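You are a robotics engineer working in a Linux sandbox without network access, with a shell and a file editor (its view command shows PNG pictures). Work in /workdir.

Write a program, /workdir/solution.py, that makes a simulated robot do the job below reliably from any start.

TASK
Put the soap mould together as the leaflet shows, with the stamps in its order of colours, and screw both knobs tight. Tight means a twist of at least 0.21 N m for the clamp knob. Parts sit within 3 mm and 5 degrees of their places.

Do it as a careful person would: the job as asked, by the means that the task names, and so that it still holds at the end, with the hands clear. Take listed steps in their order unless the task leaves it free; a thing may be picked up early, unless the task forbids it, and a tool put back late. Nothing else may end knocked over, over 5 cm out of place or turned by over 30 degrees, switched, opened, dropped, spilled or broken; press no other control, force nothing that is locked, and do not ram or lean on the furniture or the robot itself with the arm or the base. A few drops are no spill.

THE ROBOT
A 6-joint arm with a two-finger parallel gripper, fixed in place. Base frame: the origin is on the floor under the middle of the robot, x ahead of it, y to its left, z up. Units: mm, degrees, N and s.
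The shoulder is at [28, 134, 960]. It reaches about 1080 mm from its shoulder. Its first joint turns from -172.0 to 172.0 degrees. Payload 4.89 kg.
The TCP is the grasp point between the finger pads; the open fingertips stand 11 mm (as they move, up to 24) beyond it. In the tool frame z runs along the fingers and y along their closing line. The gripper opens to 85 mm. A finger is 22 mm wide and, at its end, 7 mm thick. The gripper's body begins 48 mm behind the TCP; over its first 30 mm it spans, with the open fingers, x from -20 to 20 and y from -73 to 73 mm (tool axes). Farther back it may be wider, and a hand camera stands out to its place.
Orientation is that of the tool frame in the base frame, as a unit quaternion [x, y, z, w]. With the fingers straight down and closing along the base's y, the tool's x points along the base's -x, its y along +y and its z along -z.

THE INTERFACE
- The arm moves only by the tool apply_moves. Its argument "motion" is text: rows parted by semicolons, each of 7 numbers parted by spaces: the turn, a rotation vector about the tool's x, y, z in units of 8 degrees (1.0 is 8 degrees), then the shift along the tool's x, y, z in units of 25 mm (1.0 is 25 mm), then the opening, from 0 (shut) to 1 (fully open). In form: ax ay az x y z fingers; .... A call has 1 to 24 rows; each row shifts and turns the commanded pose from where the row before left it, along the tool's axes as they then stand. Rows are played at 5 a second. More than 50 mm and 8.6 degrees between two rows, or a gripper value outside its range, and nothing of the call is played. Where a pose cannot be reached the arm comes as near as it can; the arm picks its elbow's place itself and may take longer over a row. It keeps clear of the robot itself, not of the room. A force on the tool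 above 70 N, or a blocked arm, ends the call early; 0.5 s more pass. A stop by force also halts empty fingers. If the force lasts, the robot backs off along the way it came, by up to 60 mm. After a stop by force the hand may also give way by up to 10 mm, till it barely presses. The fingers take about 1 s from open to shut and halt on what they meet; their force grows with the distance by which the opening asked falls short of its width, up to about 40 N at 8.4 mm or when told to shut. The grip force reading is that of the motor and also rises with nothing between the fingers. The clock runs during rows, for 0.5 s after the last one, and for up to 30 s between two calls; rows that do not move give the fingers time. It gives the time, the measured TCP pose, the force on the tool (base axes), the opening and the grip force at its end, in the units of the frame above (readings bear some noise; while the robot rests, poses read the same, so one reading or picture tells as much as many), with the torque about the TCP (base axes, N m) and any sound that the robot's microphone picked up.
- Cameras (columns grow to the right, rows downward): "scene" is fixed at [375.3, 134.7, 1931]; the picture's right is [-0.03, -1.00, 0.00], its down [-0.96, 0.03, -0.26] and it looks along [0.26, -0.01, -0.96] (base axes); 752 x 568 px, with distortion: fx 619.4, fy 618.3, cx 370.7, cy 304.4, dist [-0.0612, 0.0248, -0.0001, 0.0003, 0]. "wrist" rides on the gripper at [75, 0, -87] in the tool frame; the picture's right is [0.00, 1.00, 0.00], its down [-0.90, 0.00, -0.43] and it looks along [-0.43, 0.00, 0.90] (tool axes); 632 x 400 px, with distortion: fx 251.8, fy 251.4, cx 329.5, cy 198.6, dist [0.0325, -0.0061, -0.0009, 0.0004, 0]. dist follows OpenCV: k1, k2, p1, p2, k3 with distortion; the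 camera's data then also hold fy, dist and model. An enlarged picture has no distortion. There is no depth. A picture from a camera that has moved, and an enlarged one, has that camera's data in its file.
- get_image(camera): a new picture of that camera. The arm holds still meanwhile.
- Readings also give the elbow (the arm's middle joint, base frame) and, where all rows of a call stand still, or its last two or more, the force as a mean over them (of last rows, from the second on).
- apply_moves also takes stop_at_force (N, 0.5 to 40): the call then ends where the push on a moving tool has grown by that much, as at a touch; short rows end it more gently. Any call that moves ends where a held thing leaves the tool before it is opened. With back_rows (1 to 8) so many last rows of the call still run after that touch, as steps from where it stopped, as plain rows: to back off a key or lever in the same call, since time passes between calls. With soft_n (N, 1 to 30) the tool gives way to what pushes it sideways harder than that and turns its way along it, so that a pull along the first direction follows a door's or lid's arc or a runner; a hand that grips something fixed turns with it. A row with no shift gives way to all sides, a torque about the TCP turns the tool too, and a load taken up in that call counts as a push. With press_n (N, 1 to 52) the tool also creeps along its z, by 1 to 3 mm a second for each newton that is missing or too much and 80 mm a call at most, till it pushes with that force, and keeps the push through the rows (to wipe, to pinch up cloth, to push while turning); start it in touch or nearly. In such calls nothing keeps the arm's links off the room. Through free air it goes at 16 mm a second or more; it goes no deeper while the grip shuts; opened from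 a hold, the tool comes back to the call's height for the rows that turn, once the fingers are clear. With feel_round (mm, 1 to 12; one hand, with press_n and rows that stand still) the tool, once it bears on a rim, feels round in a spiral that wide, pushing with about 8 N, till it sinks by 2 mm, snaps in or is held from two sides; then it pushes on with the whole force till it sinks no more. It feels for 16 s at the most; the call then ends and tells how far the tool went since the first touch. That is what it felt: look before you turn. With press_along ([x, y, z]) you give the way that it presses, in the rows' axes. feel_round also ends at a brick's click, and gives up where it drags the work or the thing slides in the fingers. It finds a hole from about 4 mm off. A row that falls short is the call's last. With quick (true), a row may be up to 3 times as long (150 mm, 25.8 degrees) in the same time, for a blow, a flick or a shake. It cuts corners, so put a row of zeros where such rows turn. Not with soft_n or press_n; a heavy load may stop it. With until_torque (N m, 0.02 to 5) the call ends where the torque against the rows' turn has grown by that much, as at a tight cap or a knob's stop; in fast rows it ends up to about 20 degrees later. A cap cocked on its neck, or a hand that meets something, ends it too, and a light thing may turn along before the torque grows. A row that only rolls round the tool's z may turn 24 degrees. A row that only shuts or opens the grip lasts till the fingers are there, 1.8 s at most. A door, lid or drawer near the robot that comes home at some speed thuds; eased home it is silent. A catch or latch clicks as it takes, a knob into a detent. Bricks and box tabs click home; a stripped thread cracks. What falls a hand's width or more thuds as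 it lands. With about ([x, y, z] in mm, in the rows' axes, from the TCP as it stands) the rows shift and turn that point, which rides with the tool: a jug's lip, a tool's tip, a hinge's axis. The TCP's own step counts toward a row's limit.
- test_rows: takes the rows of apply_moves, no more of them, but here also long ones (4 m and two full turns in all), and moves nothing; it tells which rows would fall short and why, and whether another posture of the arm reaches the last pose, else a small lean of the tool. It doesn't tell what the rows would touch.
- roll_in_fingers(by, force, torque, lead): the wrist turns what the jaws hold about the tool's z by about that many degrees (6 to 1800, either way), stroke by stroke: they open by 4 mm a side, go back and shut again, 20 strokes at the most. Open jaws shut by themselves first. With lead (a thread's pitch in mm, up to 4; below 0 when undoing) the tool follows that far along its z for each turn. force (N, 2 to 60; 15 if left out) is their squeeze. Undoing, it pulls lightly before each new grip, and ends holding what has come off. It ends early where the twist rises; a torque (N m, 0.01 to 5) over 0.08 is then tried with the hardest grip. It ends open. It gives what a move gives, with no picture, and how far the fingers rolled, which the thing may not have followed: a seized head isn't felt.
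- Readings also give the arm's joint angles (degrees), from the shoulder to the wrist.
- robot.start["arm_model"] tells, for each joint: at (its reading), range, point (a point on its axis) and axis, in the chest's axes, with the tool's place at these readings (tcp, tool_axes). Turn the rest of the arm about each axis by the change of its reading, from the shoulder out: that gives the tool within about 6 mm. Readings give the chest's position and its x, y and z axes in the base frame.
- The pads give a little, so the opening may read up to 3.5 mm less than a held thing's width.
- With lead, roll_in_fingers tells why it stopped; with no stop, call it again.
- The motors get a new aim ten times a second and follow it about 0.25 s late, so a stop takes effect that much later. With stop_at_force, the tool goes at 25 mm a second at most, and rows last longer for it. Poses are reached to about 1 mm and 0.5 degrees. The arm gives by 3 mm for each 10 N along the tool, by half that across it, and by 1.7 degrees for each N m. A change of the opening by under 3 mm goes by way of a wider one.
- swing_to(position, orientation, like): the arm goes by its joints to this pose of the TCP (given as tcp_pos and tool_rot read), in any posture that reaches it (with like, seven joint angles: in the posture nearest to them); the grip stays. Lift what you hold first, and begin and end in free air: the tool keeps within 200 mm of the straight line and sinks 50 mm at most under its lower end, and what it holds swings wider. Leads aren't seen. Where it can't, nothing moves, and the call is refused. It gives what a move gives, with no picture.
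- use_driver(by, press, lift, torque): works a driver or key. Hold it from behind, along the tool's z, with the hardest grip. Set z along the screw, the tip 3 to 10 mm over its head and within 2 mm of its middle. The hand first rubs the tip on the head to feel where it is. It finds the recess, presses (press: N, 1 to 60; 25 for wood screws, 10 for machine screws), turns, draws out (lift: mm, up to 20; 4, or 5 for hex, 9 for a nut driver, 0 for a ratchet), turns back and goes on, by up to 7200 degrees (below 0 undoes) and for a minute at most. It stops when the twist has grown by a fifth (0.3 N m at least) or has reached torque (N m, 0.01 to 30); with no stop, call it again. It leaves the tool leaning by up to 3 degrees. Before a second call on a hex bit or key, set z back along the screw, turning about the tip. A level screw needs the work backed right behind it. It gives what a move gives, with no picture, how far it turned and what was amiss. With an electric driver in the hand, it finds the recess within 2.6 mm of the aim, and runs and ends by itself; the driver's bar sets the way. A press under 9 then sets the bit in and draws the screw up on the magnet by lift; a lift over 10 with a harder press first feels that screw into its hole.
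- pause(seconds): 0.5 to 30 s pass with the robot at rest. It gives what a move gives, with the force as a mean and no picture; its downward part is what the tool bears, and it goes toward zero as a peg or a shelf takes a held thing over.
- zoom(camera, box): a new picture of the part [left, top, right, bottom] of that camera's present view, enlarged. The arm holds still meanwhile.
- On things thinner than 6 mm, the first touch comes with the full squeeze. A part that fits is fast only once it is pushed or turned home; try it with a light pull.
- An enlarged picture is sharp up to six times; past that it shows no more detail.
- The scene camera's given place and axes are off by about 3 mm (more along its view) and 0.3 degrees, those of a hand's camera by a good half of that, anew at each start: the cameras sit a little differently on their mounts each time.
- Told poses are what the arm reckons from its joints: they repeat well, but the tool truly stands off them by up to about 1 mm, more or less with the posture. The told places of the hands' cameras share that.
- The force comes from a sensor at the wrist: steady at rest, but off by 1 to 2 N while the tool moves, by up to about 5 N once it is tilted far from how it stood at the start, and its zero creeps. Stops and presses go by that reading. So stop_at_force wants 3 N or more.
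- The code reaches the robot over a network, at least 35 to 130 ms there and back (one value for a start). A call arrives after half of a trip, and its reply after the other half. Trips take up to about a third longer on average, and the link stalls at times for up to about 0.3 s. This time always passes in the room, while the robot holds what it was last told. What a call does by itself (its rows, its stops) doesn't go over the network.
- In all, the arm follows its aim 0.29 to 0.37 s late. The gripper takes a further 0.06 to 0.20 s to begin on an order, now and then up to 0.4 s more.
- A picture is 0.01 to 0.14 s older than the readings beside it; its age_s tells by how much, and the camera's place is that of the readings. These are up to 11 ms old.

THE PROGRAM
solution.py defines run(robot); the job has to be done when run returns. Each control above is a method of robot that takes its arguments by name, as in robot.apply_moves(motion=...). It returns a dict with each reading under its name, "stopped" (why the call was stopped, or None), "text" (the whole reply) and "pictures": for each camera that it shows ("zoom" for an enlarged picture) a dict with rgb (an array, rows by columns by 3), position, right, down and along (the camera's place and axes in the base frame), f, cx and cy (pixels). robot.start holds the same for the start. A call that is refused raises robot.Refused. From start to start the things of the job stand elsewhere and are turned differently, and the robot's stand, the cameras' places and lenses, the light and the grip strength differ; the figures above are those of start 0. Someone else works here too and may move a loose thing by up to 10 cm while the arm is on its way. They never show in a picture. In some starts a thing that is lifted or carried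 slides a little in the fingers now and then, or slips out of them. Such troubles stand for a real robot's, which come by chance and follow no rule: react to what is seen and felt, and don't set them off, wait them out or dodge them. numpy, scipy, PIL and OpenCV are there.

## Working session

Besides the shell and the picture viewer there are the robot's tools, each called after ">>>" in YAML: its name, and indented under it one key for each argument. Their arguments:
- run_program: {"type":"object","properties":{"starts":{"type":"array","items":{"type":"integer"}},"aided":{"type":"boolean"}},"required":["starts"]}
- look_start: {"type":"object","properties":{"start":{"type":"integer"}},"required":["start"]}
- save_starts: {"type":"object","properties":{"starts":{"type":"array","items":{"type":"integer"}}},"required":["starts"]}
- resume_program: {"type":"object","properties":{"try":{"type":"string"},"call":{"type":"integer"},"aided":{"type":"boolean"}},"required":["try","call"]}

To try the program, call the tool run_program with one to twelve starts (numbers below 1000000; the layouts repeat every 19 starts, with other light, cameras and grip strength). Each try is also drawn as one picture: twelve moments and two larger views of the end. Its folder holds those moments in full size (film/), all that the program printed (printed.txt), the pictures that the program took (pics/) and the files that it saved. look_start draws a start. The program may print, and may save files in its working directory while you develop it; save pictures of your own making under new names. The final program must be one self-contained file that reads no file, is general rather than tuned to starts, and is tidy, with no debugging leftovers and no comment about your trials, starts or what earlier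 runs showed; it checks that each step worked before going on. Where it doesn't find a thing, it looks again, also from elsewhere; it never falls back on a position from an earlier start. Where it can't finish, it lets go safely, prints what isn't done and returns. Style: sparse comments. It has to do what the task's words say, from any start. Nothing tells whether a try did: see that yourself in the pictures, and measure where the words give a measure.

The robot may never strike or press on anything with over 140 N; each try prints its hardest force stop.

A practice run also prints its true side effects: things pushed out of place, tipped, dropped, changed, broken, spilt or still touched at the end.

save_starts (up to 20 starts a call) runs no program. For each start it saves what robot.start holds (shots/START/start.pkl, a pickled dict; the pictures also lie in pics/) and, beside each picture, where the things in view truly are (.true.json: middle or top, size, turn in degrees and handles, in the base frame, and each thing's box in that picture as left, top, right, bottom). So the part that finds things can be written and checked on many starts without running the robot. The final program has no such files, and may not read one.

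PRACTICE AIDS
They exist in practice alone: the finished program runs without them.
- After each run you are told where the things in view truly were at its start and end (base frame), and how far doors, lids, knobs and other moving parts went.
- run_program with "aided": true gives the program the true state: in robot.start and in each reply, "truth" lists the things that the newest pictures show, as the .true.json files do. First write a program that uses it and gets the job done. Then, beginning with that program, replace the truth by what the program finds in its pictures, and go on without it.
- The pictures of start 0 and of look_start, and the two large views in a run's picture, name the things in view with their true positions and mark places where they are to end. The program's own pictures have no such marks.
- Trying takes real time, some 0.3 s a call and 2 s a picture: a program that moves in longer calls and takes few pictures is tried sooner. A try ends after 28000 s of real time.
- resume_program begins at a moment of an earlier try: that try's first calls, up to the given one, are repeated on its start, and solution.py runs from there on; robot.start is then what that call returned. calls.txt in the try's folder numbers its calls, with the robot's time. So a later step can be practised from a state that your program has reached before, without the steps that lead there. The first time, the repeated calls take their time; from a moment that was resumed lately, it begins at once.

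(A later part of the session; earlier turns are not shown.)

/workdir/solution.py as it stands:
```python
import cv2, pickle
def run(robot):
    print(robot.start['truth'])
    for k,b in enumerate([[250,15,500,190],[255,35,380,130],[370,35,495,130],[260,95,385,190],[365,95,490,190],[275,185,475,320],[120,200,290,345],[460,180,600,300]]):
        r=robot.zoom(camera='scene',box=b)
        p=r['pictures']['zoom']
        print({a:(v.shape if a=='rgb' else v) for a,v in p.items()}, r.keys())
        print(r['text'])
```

View /workdir/v/a.png

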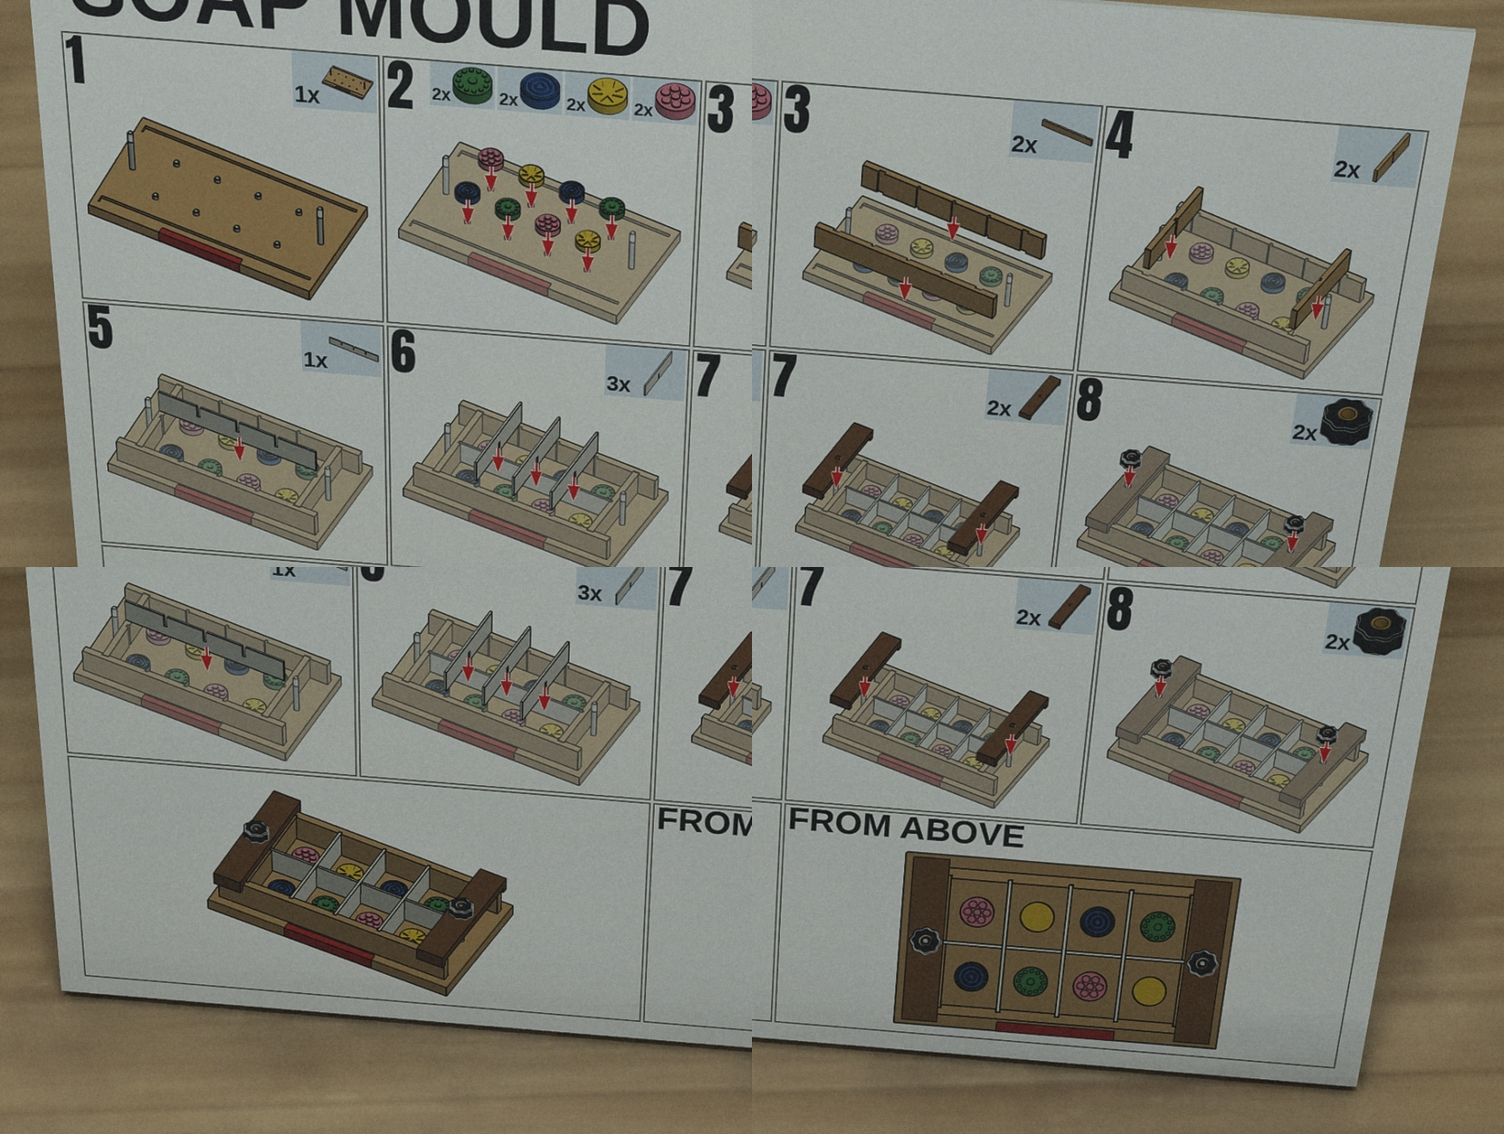

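View /workdir/v/b.png

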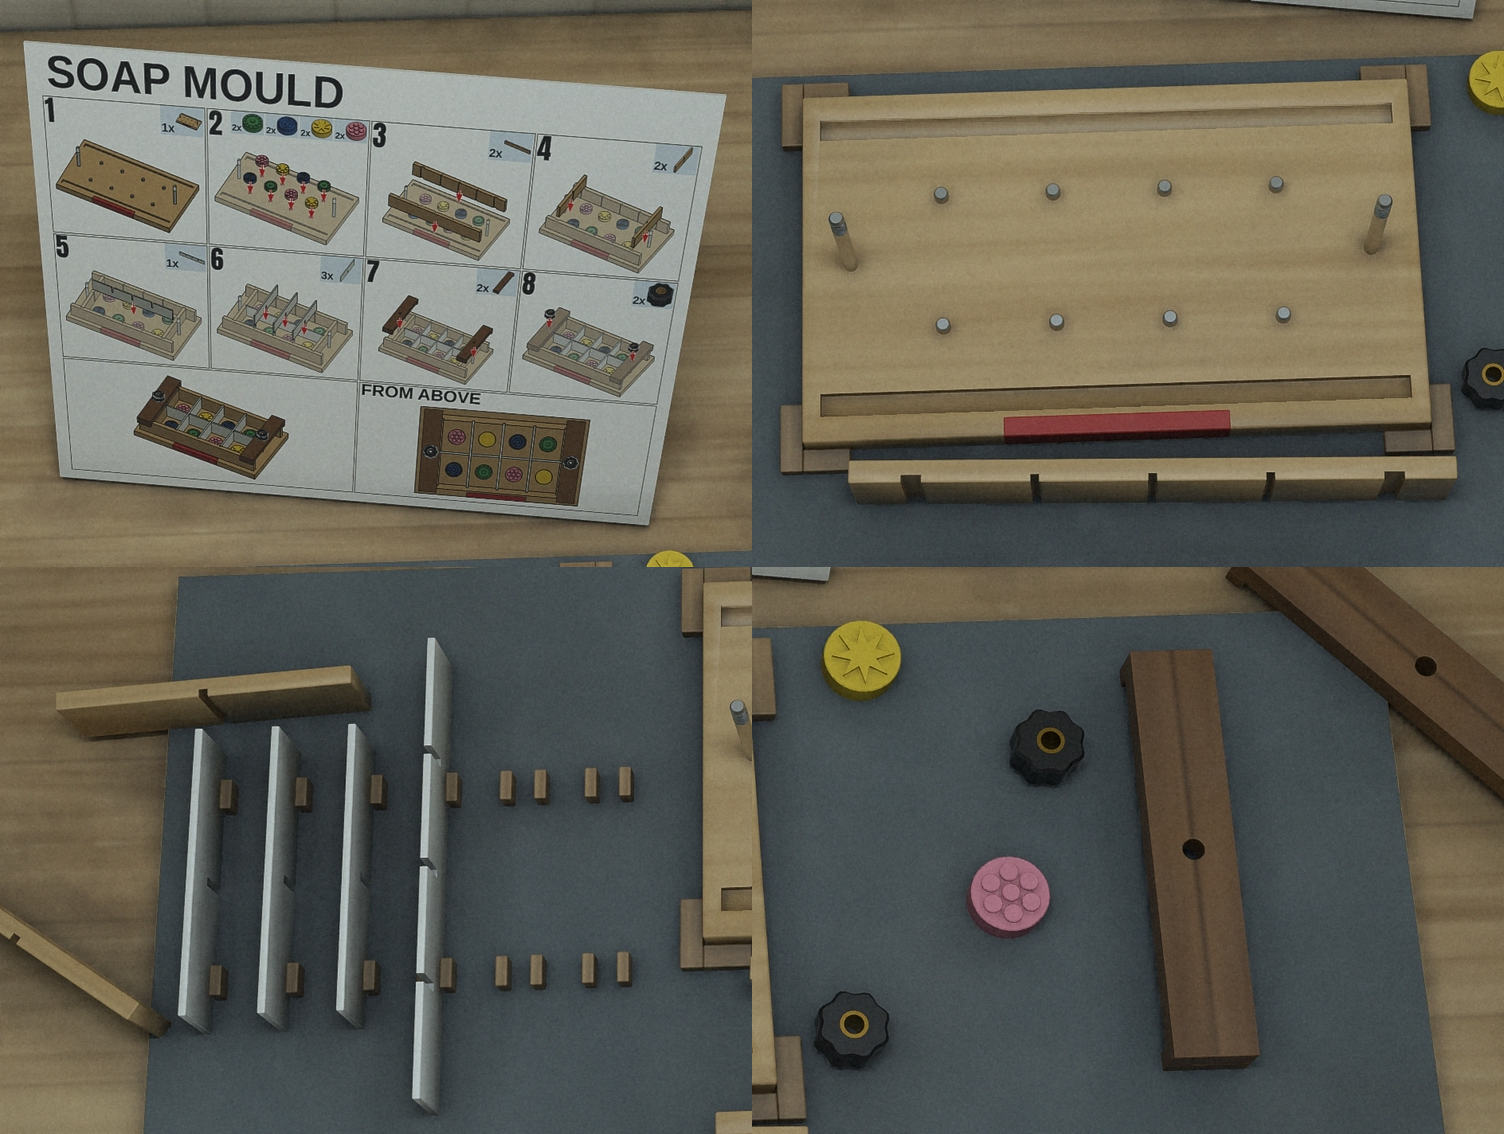

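View /workdir/runs/003_start0/film.png

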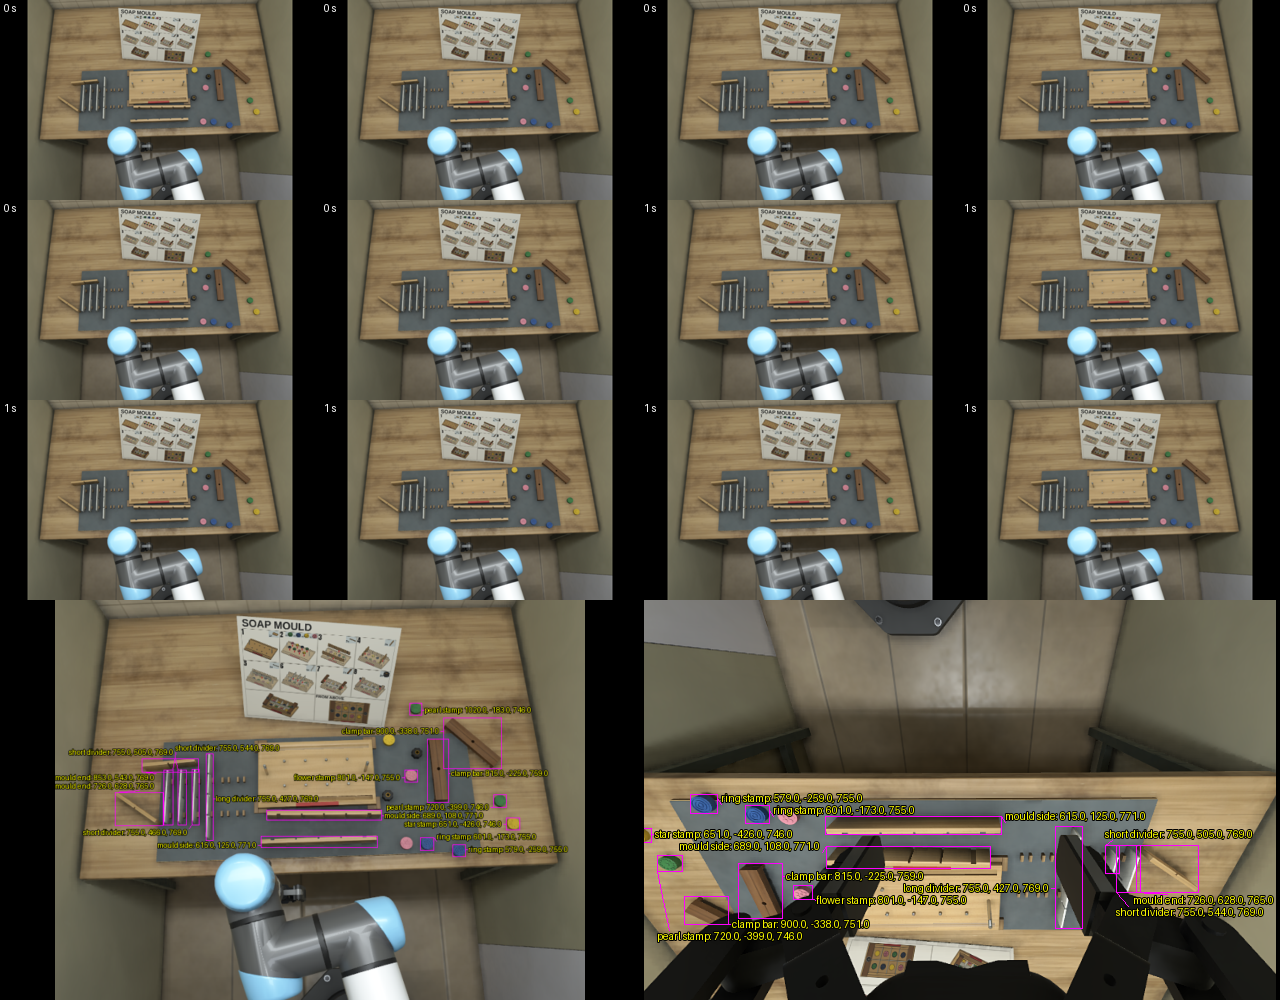

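```bash
cd /workdir; mkdir -p dev; cat > dev/ex_head.py <<'E'
import time, pickle
import numpy as np, cv2
from scipy.spatial.transform import Rotation as Rot
def down(yaw, pitch=0):
    # tool x along heading yaw (deg), fingers down, then pitched about tool y
    c,s=np.cos(np.radians(yaw)),np.sin(np.radians(yaw))
    R=np.array([[c,s,0],[s,-c,0],[0,0,-1.]])
    return R@Rot.from_euler('y',pitch,degrees=True).as_matrix()
class Arm:
    def __init__(s,robot):
        s.r=robot; s.take(robot.start); s.g=1.0
    def take(s,d):
        s.d=d; s.p=np.array(d['tcp_pos'],float); s.R=Rot.from_quat(d['tool_rot']).as_matrix(); return d
    def rows(s,p0,R0,p,R,g,step=45,ang=8,n=None):
        rv=Rot.from_matrix(R0.T@R).as_rotvec()
        n=n or max(1,int(np.ceil(max(np.linalg.norm(p-p0)/step,np.degrees(np.linalg.norm(rv))/ang))))
        out=[];Rc=R0
        for i in range(n):
            d=Rc.T@(p-p0)/n
            out.append(list(np.degrees(rv)/n/8)+list(d/25)+[g]); Rc=Rc@Rot.from_rotvec(rv/n).as_matrix()
        return out
    def play(s,rows,**k):
        for i in range(0,len(rows),24):
            t=time.time()
            d=s.take(s.r.apply_moves(motion='; '.join(' '.join('%.5f'%v for v in r) for r in rows[i:i+24]),**k))
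            print('  move %.2fs'%(time.time()-t),d['clock'],d['tcp_pos'],d['tool_rot'],d['contact_force'],d['moment'],d['gripper_width'],d['gripper_force'],d['stopped'],list(d['pictures']))
            if d['stopped']: break
        return d
    def go(s,p,R=None,g=None,step=45,**k):
        if g is not None: s.g=g
        R=s.R if R is None else R
        print('go',np.round(p,1),np.round(Rot.from_matrix(R).as_quat(),3))
        return s.play(s.rows(s.p,s.R,np.array(p,float),R,s.g,step),**k)
E
cat dev/ex_head.py > solution.py; cat >> solution.py <<'E'
def run(robot):
    a=Arm(robot)
    d=a.go([600,125,1100],down(180))
    print(d['text'])
    d=a.go([600,125,1100],down(180))
    d=a.go([780,125,1000],down(180))
    t=time.time(); r=robot.get_image(camera='wrist'); print('img',time.time()-t, r.keys())
    t=time.time(); r=robot.zoom(camera='wrist',box=[170,0,490,200]); print('zoom',time.time()-t)
    for k in range(4):
        d=a.go([780,125,900],down(180))
    r=robot.get_image(camera='wrist')
    print(robot.test_rows(motion='0 0 0 -12 0 0 1'))
    for k in range(3):
        d=a.play([[0,0,0,0.2/25,0,0,1]])
    for k in range(3):
        d=a.play([[0,0,0,0,0,0,1]])
    d=a.go([780,125,900],down(90))
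    print(d['text'])
    r=robot.get_image(camera='wrist')
    d=a.go([780,125,900],down(90,25.5),g=0)
    r=robot.get_image(camera='wrist')
    d=a.go([780,125,900],down(90,-25.5),g=0)
    r=robot.get_image(camera='wrist')
    print(robot.pause(seconds=0.5))
E
```

```text
(no output)
```

>>> run_program:
  starts: [0]

```text
start 0: the program ran to its end; ended at 22 s after 24 calls; force stops 0; side effects: none; picture: runs/004_start0/film.png
truly, at the start (base frame, mm): mould side middle [689.0, 108.0, 771.0], turned 89.0 degrees; mould end middle [726.0, 628.0, 765.0], turned 55.0 degrees; clamp bar middle [815.0, -225.0, 759.0], turned -90.0 degrees; mould side middle [615.0, 125.0, 771.0], turned -90.0 degrees; mould end middle [853.0, 543.0, 769.0], turned 94.0 degrees; clamp bar middle [900.0, -338.0, 751.0], turned 134.0 degrees; long divider middle [755.0, 427.0, 769.0], turned 0.0 degrees; short divider middle [755.0, 466.0, 769.0], turned 0.0 degrees; short divider middle [755.0, 505.0, 769.0], turned 0.0 degrees; short divider middle [755.0, 544.0, 769.0], turned 0.0 degrees; flower stamp middle [801.0, -147.0, 755.0], turned 61.0 degrees; star stamp middle [651.0, -426.0, 746.0], turned -119.0 degrees; ring stamp middle [579.0, -259.0, 755.0], turned -43.0 degrees; pearl stamp middle [1020.0, -183.0, 746.0], turned -11.0 degrees; ring stamp middle [601.0, -173.0, 755.0], turned 128.0 degrees; pearl stamp middle [720.0, -399.0, 746.0], turned -21.0 degrees
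truly, at the end (base frame, mm): mould side middle [689.0, 108.0, 771.0], turned 89.0 degrees; mould end middle [726.0, 628.0, 765.0], turned 55.0 degrees; clamp bar middle [815.0, -225.0, 759.0], turned -90.0 degrees; mould side middle [615.0, 125.0, 771.0], turned -90.0 degrees; mould end middle [853.0, 543.0, 769.0], turned 94.0 degrees; clamp bar middle [900.0, -338.0, 751.0], turned 134.0 degrees; long divider middle [755.0, 427.0, 769.0], turned 0.0 degrees; short divider middle [755.0, 466.0, 769.0], turned 0.0 degrees; short divider middle [755.0, 505.0, 769.0], turned 0.0 degrees; short divider middle [755.0, 544.0, 769.0], turned 0.0 degrees; flower stamp middle [801.0, -147.0, 755.0], turned 61.0 degrees; star stamp middle [651.0, -426.0, 746.0], turned -119.0 degrees; ring stamp middle [579.0, -259.0, 755.0], turned -43.0 degrees; pearl stamp middle [1020.0, -183.0, 746.0], turned -11.0 degrees; ring stamp middle [601.0, -173.0, 755.0], turned 128.0 degrees; pearl stamp middle [720.0, -399.0, 746.0], turned -21.0 degrees
.30s 9.8 [779.4, 125.4, 900.2] [0.0, 1.0, 0.0, 0.001] [0.7, 0.0, 0.2] [0.0, 0.1, 0.0] 85.1 0.0 None []
  move 0.34s 10.7 [779.4, 125.4, 900.2] [0.0, 1.0, 0.0, 0.001] [0.2, 0.0, 0.1] [0.01, 0.02, 0.0] 85.1 0.1 None []
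  move 0.32s 11.6 [779.4, 125.4, 900.2] [0.0, 1.0, 0.0, 0.001] [0.3, -0.3, 0.1] [0.05, 0.05, 0.0] 85.1 0.0 None []
  move 0.67s 12.5 [779.4, 125.4, 900.2] [0.0, 1.0, 0.0, 0.001] [0.4, -0.2, 0.1] [0.03, 0.06, 0.01] 85.1 0.1 None []
  move 0.31s 13.5 [779.4, 125.4, 900.2] [0.0, 1.0, 0.0, 0.001] [0.3, -0.2, 0.1] [0.03, 0.05, 0.0] 85.1 0.2 None []
  move 0.33s 14.4 [779.4, 125.4, 900.2] [0.0, 1.0, 0.0, 0.001] [0.4, -0.1, 0.2] [0.03, 0.07, 0.0] 85.1 0.1 None []
go [780 125 900] [0.707 0.707 0.    0.   ]
  move 0.99s 17.5 [780.1, 125.2, 900.1] [0.707, 0.708, -0.001, 0.0] [-0.2, 0.3, -0.2] [-0.05, -0.03, 0.0] 85.1 0.0 None []
clock: 17.5
tcp_pos: [780.1, 125.2, 900.1]
tool_rot: [0.707, 0.708, -0.001, 0.0]
contact_force: [-0.2, 0.3, -0.2]
moment: [-0.05, -0.03, 0.0]
gripper_width: 85.1
gripper_force: 0.0
joint angles: [-0.7, 37.5, 0.0, 75.7, 113.1, 90.1, 89.2]
elbow: [319.0, 3.9, 1297.0]
joints allow a turn about the tool's z of: [80.0, -260.0]
chest position: [-0.1, 0.1, 959.9]
chest axes: [[1.0, 0.0, 0.0], [0.0, 1.0, 0.0], [0.0, 0.0, 1.0]]
go [780 125 900] [ 0.69   0.69   0.156 -0.156]
  move 0.51s 19.1 [780.6, 124.5, 900.4] [0.691, 0.689, 0.156, -0.154] [0.6, -1.0, 1.0] [0.08, 0.09, 0.02] 0.0 17.0 None []
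go [780 125 900] [ 0.69   0.69  -0.156  0.156]
  move 0.84s 21.3 [779.1, 125.8, 899.5] [0.69, 0.691, -0.154, 0.152] [-0.5, 1.0, 0.2] [-0.12, -0.09, 0.04] 0.0 30.2 None []
{'stopped': None, 'text': 'clock: 22.4\ntcp_pos: [779.1, 125.4, 899.5]\ntool_rot: [0.69, 0.691, -0.155, 0.153]\ncontact_force: [-0.4, 0.7, -0.2]\nmean force: [-0.3, 0.98, -0.16]\nmoment: [-0.11, -0.07, 0.05]\ngripper_width: 0.0\ngripper_force: 30.2\njoint angles: [7.4, 41.7, 0.0, 71.3, 109.3, 114.9, 98.1]\nelbow: [339.0, 42.8, 1278.0]\nchest position: [-0.1, 0.1, 959.9]\nchest axes: [[1.0, 0.0, 0.0], [0.0, 1.0, 0.0], [0.0, 0.0, 1.0]]', 'clock': 22.4, 'tcp_pos': [779.1, 125.4, 899.5], 'tool_rot': [0.69, 0.691, -0.155, 0.153], 'contact_force': [-0.4, 0.7, -0.2], 'mean force': [-0.3, 0.98, -0.16], 'moment': [-0.11, -0.07, 0.05], 'gripper_width': 0.0, 'gripper_force': 30.2, 'joint angles': [7.4, 41.7, 0.0, 71.3, 109.3, 114.9, 98.1], 'elbow': [339.0, 42.8, 1278.0], 'chest position': [-0.1, 0.1, 959.9], 'chest axes': [[1.0, 0.0, 0.0], [0.0, 1.0, 0.0], [0.0, 0.0, 1.0]], 'pictures': {}}
```

```bash
cd /workdir; head -c 5000 runs/004_start0/printed.txt; ls runs/004_start0/pics; python3 -c "
import cv2,glob,numpy as np
f=sorted(glob.glob('runs/004_start0/pics/*.png'))[2:]
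a=[cv2.resize(cv2.imread(x),(632,400)) for x in f]
print([cv2.imread(x).shape for x in f])
cv2.imwrite('v/a.png',np.vstack([np.hstack(a[0:2]),np.hstack(a[2:4]),np.hstack(a[4:6])]))
"
```

```text
go [ 600  125 1100] [0. 1. 0. 0.]
  move 0.61s 1.8 [600.1, 125.0, 1099.8] [0.0, 1.0, 0.001, -0.001] [0.3, 0.2, 0.4] [-0.04, 0.03, -0.01] 85.1 0.1 None []
clock: 1.8
tcp_pos: [600.1, 125.0, 1099.8]
tool_rot: [0.0, 1.0, 0.001, -0.001]
contact_force: [0.3, 0.2, 0.4]
moment: [-0.04, 0.03, -0.01]
gripper_width: 85.1
gripper_force: 0.1
joint angles: [-1.0, 6.5, 0.0, 89.3, 95.8, 89.9, -1.0]
elbow: [108.0, 6.1, 1382.0]
joints allow a turn about the tool's z of: [170.0, -170.0]
chest position: [-0.0, 0.1, 959.9]
chest axes: [[1.0, -0.0001, 0.0], [0.0001, 1.0, 0.0], [0.0, 0.0, 1.0]]
go [ 600  125 1100] [0. 1. 0. 0.]
  move 0.32s 2.7 [599.9, 125.3, 1099.9] [0.0, 1.0, 0.0, 0.001] [0.1, 0.1, 0.3] [-0.01, 0.02, 0.0] 85.1 0.1 None []
go [ 780  125 1000] [0. 1. 0. 0.]
  move 0.60s 4.4 [779.9, 124.7, 999.6] [0.0, 1.0, 0.0, -0.001] [0.0, 0.3, 0.2] [-0.05, -0.03, 0.01] 85.1 0.1 None []
img 0.7048282623291016 dict_keys(['stopped', 'text', 'taken', 'pictures'])
zoom 0.542943000793457
go [780 125 900] [0. 1. 0. 0.]
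  move 0.44s 5.8 [780.2, 124.9, 900.4] [0.0, 1.0, 0.0, 0.0] [0.0, 0.2, 0.5] [-0.02, -0.01, 0.0] 85.1 0.1 None []
go [780 125 900] [0. 1. 0. 0.]
  move 0.65s 6.8 [780.1, 124.9, 900.7] [0.0, 1.0, 0.0, 0.001] [0.2, 0.2, 0.6] [-0.02, 0.02, 0.0] 85.1 0.0 None []
go [780 125 900] [0. 1. 0. 0.]
  move 0.37s 7.8 [780.3, 124.6, 899.4] [0.0, 1.0, 0.0, 0.001] [0.1, 0.0, 0.7] [0.02, 0.03, 0.0] 85.1 0.0 None []
go [780 125 900] [0. 1. 0. 0.]
  move 0.31s 8.7 [779.6, 125.6, 900.3] [0.0, 1.0, 0.0, 0.001] [0.3, -0.3, 0.2] [0.05, 0.05, 0.01] 85.1 0.1 None []
{'stopped': None, 'text': 'would fall short: row 1 (row 1: joint 3 at its end (1 is at the shoulder); short by 122.0 mm and 0.0 degrees; no clear posture reaches the last pose from here)', 'would fall short': 'row 1 (row 1: joint 3 at its end (1 is at the shoulder); short by 122.0 mm and 0.0 degrees; no clear posture reaches the last pose from here)', 'pictures': {}}
  move 0.30s 9.8 [779.4, 125.4, 900.2] [0.0, 1.0, 0.0, 0.001] [0.7, 0.0, 0.2] [0.0, 0.1, 0.0] 85.1 0.0 None []
  move 0.34s 10.7 [779.4, 125.4, 900.2] [0.0, 1.0, 0.0, 0.001] [0.2, 0.0, 0.1] [0.01, 0.02, 0.0] 85.1 0.1 None []
  move 0.32s 11.6 [779.4, 125.4, 900.2] [0.0, 1.0, 0.0, 0.001] [0.3, -0.3, 0.1] [0.05, 0.05, 0.0] 85.1 0.0 None []
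  move 0.67s 12.5 [779.4, 125.4, 900.2] [0.0, 1.0, 0.0, 0.001] [0.4, -0.2, 0.1] [0.03, 0.06, 0.01] 85.1 0.1 None []
  move 0.31s 13.5 [779.4, 125.4, 900.2] [0.0, 1.0, 0.0, 0.001] [0.3, -0.2, 0.1] [0.03, 0.05, 0.0] 85.1 0.2 None []
  move 0.33s 14.4 [779.4, 125.4, 900.2] [0.0, 1.0, 0.0, 0.001] [0.4, -0.1, 0.2] [0.03, 0.07, 0.0] 85.1 0.1 None []
go [780 125 900] [0.707 0.707 0.    0.   ]
  move 0.99s 17.5 [780.1, 125.2, 900.1] [0.707, 0.708, -0.001, 0.0] [-0.2, 0.3, -0.2] [-0.05, -0.03, 0.0] 85.1 0.0 None []
clock: 17.5
tcp_pos: [780.1, 125.2, 900.1]
tool_rot: [0.707, 0.708, -0.001, 0.0]
contact_force: [-0.2, 0.3, -0.2]
moment: [-0.05, -0.03, 0.0]
gripper_width: 85.1
gripper_force: 0.0
joint angles: [-0.7, 37.5, 0.0, 75.7, 113.1, 90.1, 89.2]
elbow: [319.0, 3.9, 1297.0]
joints allow a turn about the tool's z of: [80.0, -260.0]
chest position: [-0.1, 0.1, 959.9]
chest axes: [[1.0, 0.0, 0.0], [0.0, 1.0, 0.0], [0.0, 0.0, 1.0]]
go [780 125 900] [ 0.69   0.69   0.156 -0.156]
  move 0.51s 19.1 [780.6, 124.5, 900.4] [0.691, 0.689, 0.156, -0.154] [0.6, -1.0, 1.0] [0.08, 0.09, 0.02] 0.0 17.0 None []
go [780 125 900] [ 0.69   0.69  -0.156  0.156]
  move 0.84s 21.3 [779.1, 125.8, 899.5] [0.69, 0.691, -0.154, 0.152] [-0.5, 1.0, 0.2] [-0.12, -0.09, 0.04] 0.0 30.2 None []
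{'stopped': None, 'text': 'clock: 22.4\ntcp_pos: [779.1, 125.4, 899.5]\ntool_rot: [0.69, 0.691, -0.155, 0.153]\ncontact_force: [-0.4, 0.7, -0.2]\nmean force: [-0.3, 0.98, -0.16]\nmoment: [-0.11, -0.07, 0.05]\ngripper_width: 0.0\ngripper_force: 30.2\njoint angles: [7.4, 41.7, 0.0, 71.3, 109.3, 114.9, 98.1]\nelbow: [339.0, 42.8, 1278.0]\nchest position: [-0.1, 0.1, 959.9]\nchest axes: [[1.0, 0.0, 0.0], [0.0, 1.0, 0.0], [0.0, 0.0, 1.0]]', 'clock': 22.4, 'tcp_pos': [779.1, 125.4, 899.5], 'tool_rot': [0.69, 0.691, -0.155, 0.153], 'contact_force': [-0.4, 0.7, -0.2], 'mean force': [-0.3, 0.98, -0.16], 'moment': [-0.11, -0.07, 0.05], 'gripper_width': 0.0, 'gripper_force': 30.2, 'joint angles': [7.4, 41.7, 0.0, 71.3, 109.3, 114.9, 98.1], 'elbow': [339.0, 42.8, 1278.0], 'chest position': [-0.1, 0.1, 959.9], 'chest axes': [[1.0, 0.0, 0.0], [0.0, 1.0, 0.0], [0.0, 0.0, 1.0]], 'pictures': {}}
000_scene.json
000_scene.png
000_wrist.json
000_wrist.png
004_wrist.json
004_wrist.png
005_zoom.json
005_zoom.png
011_wrist.json
011_wrist.png
022_wrist.json
022_wrist.png
024_wrist.json
024_wrist.png
026_wrist.json
026_wrist.png
[(400, 632, 3), (396, 632, 3), (400, 632, 3), (400, 632, 3), (400, 632, 3), (400, 632, 3)]
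```

View /workdir/v/a.png

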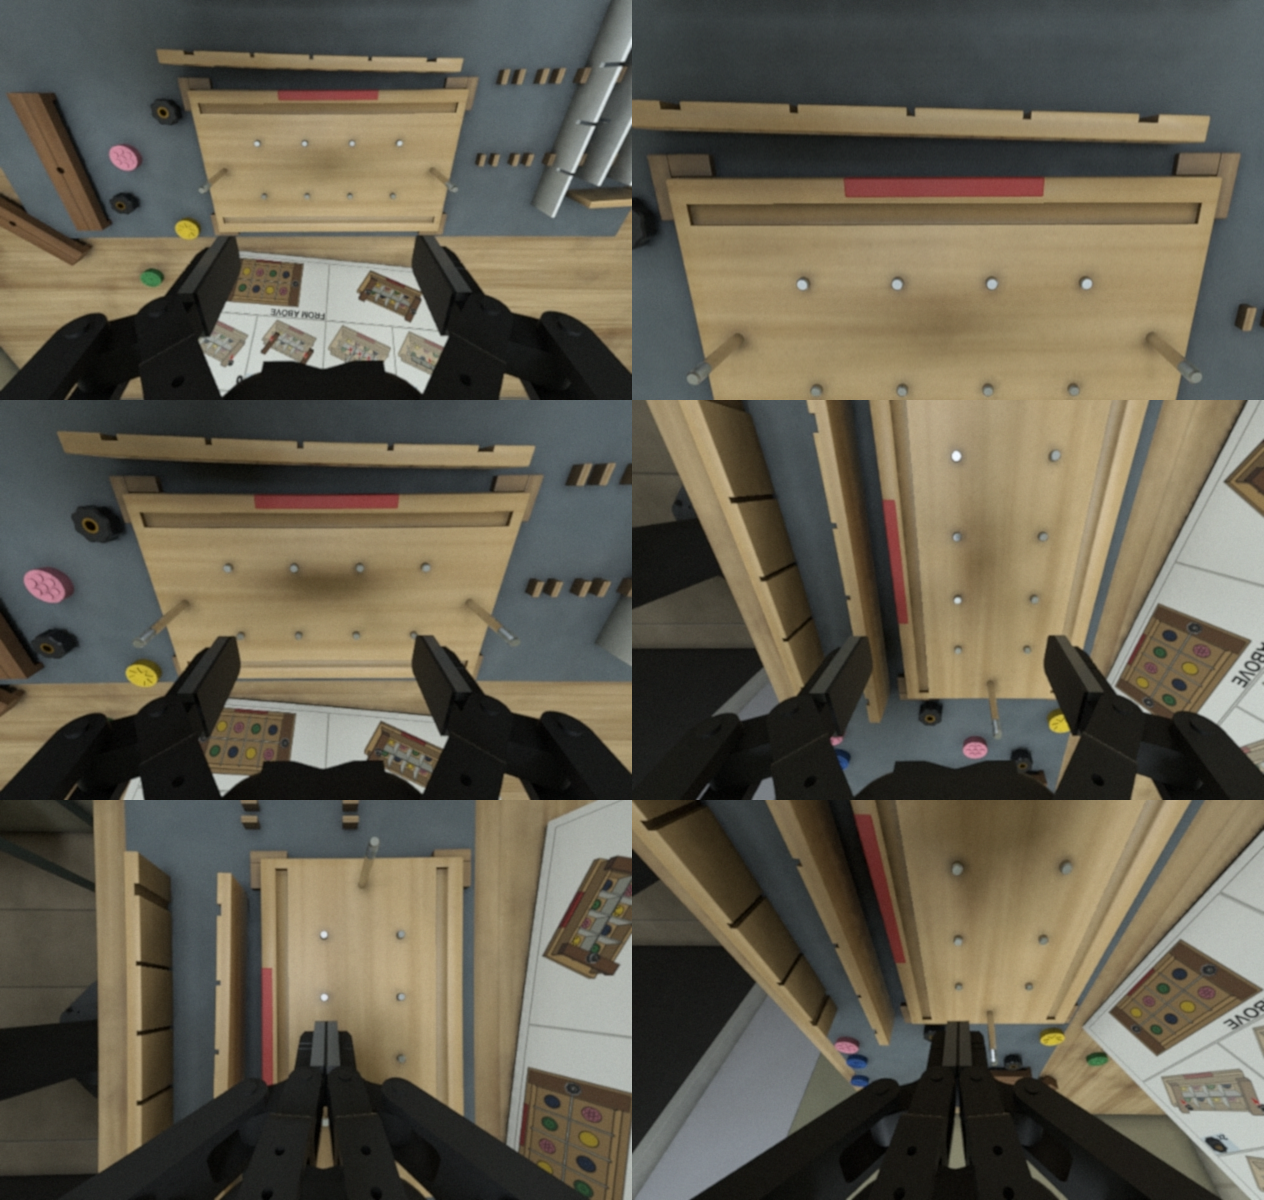

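```bash
cd /workdir; cat dev/ex_head.py > solution.py; cat >> solution.py <<'E'
def run(robot):
    a=Arm(robot)
    a.go([600,125,1000],down(180))
    a.go([700,125,950],down(180))
    for s in (0.1,0.3,0.5,1,2):
        print('step',s)
        for ax in (3,4):
          for sg in (1,1,1,1,-1,-1,-1,-1):
            r=[0]*6+[1]; r[ax]=sg*s/25
            a.play([r])
    print('yaw')
    for s in (0.1,0.3,1):
        for sg in (1,1,1,-1,-1,-1):
            a.play([[0,0,sg*s/8,0,0,0,1]])
            print(a.d['joint angles'])
    print('force-limited steps')
    for k in range(6):
        a.play([[0,0,0,0,0,0.2,1]]*2,stop_at_force=5)
    print('zero rows')
    for k in range(3):
        a.play([[0,0,0,0,0,0,1]]*3)
    print('grip')
    for g in (0.8,0.6,0.5,0.4,0.3,0.2,0.1,0.05,0.0):
        a.play([[0,0,0,0,0,0,g]])
E
```

```text
(no output)
```

>>> run_program:
  starts: [0]

```text
start 0: the program ran to its end; ended at 117 s after 118 calls; force stops 0; side effects: none; picture: runs/005_start0/film.png
truly, at the start (base frame, mm): mould side middle [689.0, 108.0, 771.0], turned 89.0 degrees; mould end middle [726.0, 628.0, 765.0], turned 55.0 degrees; clamp bar middle [815.0, -225.0, 759.0], turned -90.0 degrees; mould side middle [615.0, 125.0, 771.0], turned -90.0 degrees; mould end middle [853.0, 543.0, 769.0], turned 94.0 degrees; clamp bar middle [900.0, -338.0, 751.0], turned 134.0 degrees; long divider middle [755.0, 427.0, 769.0], turned 0.0 degrees; short divider middle [755.0, 466.0, 769.0], turned 0.0 degrees; short divider middle [755.0, 505.0, 769.0], turned 0.0 degrees; short divider middle [755.0, 544.0, 769.0], turned 0.0 degrees; flower stamp middle [801.0, -147.0, 755.0], turned 61.0 degrees; star stamp middle [651.0, -426.0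, 746.0], turned -119.0 degrees; ring stamp middle [579.0, -259.0, 755.0], turned -43.0 degrees; pearl stamp middle [1020.0, -183.0, 746.0], turned -11.0 degrees; ring stamp middle [601.0, -173.0, 755.0], turned 128.0 degrees; pearl stamp middle [720.0, -399.0, 746.0], turned -21.0 degrees
truly, at the end (base frame, mm): mould side middle [689.0, 108.0, 771.0], turned 89.0 degrees; mould end middle [726.0, 628.0, 765.0], turned 55.0 degrees; clamp bar middle [815.0, -225.0, 759.0], turned -90.0 degrees; mould side middle [615.0, 125.0, 771.0], turned -90.0 degrees; mould end middle [853.0, 543.0, 769.0], turned 94.0 degrees; clamp bar middle [900.0, -338.0, 751.0], turned 134.0 degrees; long divider middle [755.0, 427.0, 769.0], turned 0.0 degrees; short divider middle [755.0, 466.0, 769.0], turned 0.0 degrees; short divider middle [755.0, 505.0, 769.0], turned 0.0 degrees; short divider middle [755.0, 544.0, 769.0], turned 0.0 degrees; flower stamp middle [801.0, -147.0, 755.0], turned 61.0 degrees; star stamp middle [651.0, -426.0, 746.0], turned -119.0 degrees; ring stamp middle [579.0, -259.0, 755.0], turned -43.0 degrees; pearl stamp middle [1020.0, -183.0, 746.0], turned -11.0 degrees; ring stamp middle [601.0, -173.0, 755.0], turned 128.0 degrees; pearl stamp middle [720.0, -399.0, 746.0], turned -21.0 degrees
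.7, 0.0, 88.4, 113.2, 90.0, 1.2]
  move 0.32s 93.3 [700.1, 124.9, 950.6] [0.009, 1.0, 0.0, 0.001] [0.2, 0.0, 0.0] [0.01, 0.03, 0.01] 85.1 0.0 None []
[-0.8, 24.7, 0.0, 88.4, 113.2, 90.0, 0.3]
  move 0.32s 94.3 [700.1, 124.9, 950.6] [0.0, 1.0, 0.0, 0.001] [0.3, -0.3, -0.4] [0.05, 0.05, 0.0] 85.1 0.0 None []
[-0.8, 24.7, 0.0, 88.4, 113.2, 90.0, -0.8]
force-limited steps
  move 0.38s 95.4 [699.8, 124.9, 939.8] [0.001, 1.0, 0.0, 0.0] [0.3, -0.5, 0.4] [0.07, 0.05, 0.0] 85.1 0.1 None []
  move 0.67s 96.5 [699.8, 124.9, 930.4] [0.001, 1.0, 0.0, 0.001] [0.0, -0.3, 0.3] [0.04, -0.01, 0.02] 85.1 0.0 None []
  move 0.37s 97.7 [700.0, 124.8, 920.0] [0.001, 1.0, 0.0, 0.0] [0.1, -0.1, 0.7] [0.03, 0.01, 0.0] 85.1 0.1 None []
  move 0.38s 98.8 [699.7, 125.0, 910.1] [0.001, 1.0, 0.0, 0.0] [0.3, -0.1, 0.6] [0.02, 0.04, 0.01] 85.1 0.0 None []
  move 0.37s 99.9 [699.9, 124.8, 900.6] [0.001, 1.0, 0.0, 0.001] [0.1, -0.3, 0.4] [0.05, 0.01, 0.01] 85.1 0.0 None []
  move 0.41s 101.0 [699.9, 124.9, 889.8] [0.001, 1.0, 0.0, 0.0] [-0.1, 0.0, 0.3] [0.01, -0.03, 0.0] 85.1 0.1 None []
zero rows
  move 0.73s 102.3 [699.9, 124.9, 889.9] [0.001, 1.0, 0.0, 0.001] [0.2, -0.1, 0.3] [0.01, 0.02, 0.0] 85.1 0.1 None []
  move 0.41s 103.7 [699.9, 124.9, 889.9] [0.001, 1.0, 0.0, 0.001] [0.0, 0.1, 0.1] [-0.01, 0.0, 0.0] 85.1 0.1 None []
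  move 0.44s 105.0 [699.9, 124.9, 889.9] [0.001, 1.0, 0.0, 0.001] [0.1, 0.0, 0.0] [0.0, 0.01, 0.0] 85.1 0.0 None []
grip
  move 0.43s 106.3 [699.9, 124.9, 889.9] [0.001, 1.0, 0.0, 0.001] [0.0, 0.1, 0.2] [-0.01, 0.0, 0.01] 68.3 0.0 None []
  move 0.35s 107.5 [699.9, 124.9, 889.9] [0.001, 1.0, 0.0, 0.001] [0.1, 0.1, 0.0] [-0.01, 0.02, 0.0] 51.2 0.1 None []
  move 0.65s 108.6 [699.9, 124.9, 889.9] [0.001, 1.0, 0.0, 0.001] [0.3, 0.3, 0.2] [-0.04, 0.05, 0.01] 42.3 0.1 None []
  move 0.40s 109.9 [699.9, 124.9, 889.9] [0.001, 1.0, 0.0, 0.001] [0.6, 0.1, 0.5] [-0.01, 0.09, 0.01] 34.4 0.1 None []
  move 0.41s 111.2 [699.9, 124.9, 889.9] [0.001, 1.0, 0.0, 0.001] [0.2, -0.1, 0.4] [0.01, 0.03, 0.01] 25.2 0.1 None []
  move 0.36s 112.4 [699.9, 124.9, 889.9] [0.001, 1.0, 0.0, 0.001] [0.4, -0.3, 0.0] [0.05, 0.05, 0.0] 17.1 0.2 None []
  move 0.36s 113.5 [699.9, 124.9, 889.9] [0.001, 1.0, 0.0, 0.001] [0.3, 0.1, 0.3] [-0.01, 0.04, 0.0] 8.4 0.1 None []
  move 0.88s 115.2 [700.0, 124.9, 889.9] [0.001, 1.0, 0.0, 0.001] [0.5, 0.0, -0.1] [0.0, 0.07, 0.01] 5.3 0.1 None []
  move 0.55s 116.8 [699.9, 124.9, 889.9] [0.001, 1.0, 0.0, 0.001] [0.7, -0.1, 0.1] [0.02, 0.08, 0.0] 0.0 31.2 None []
```

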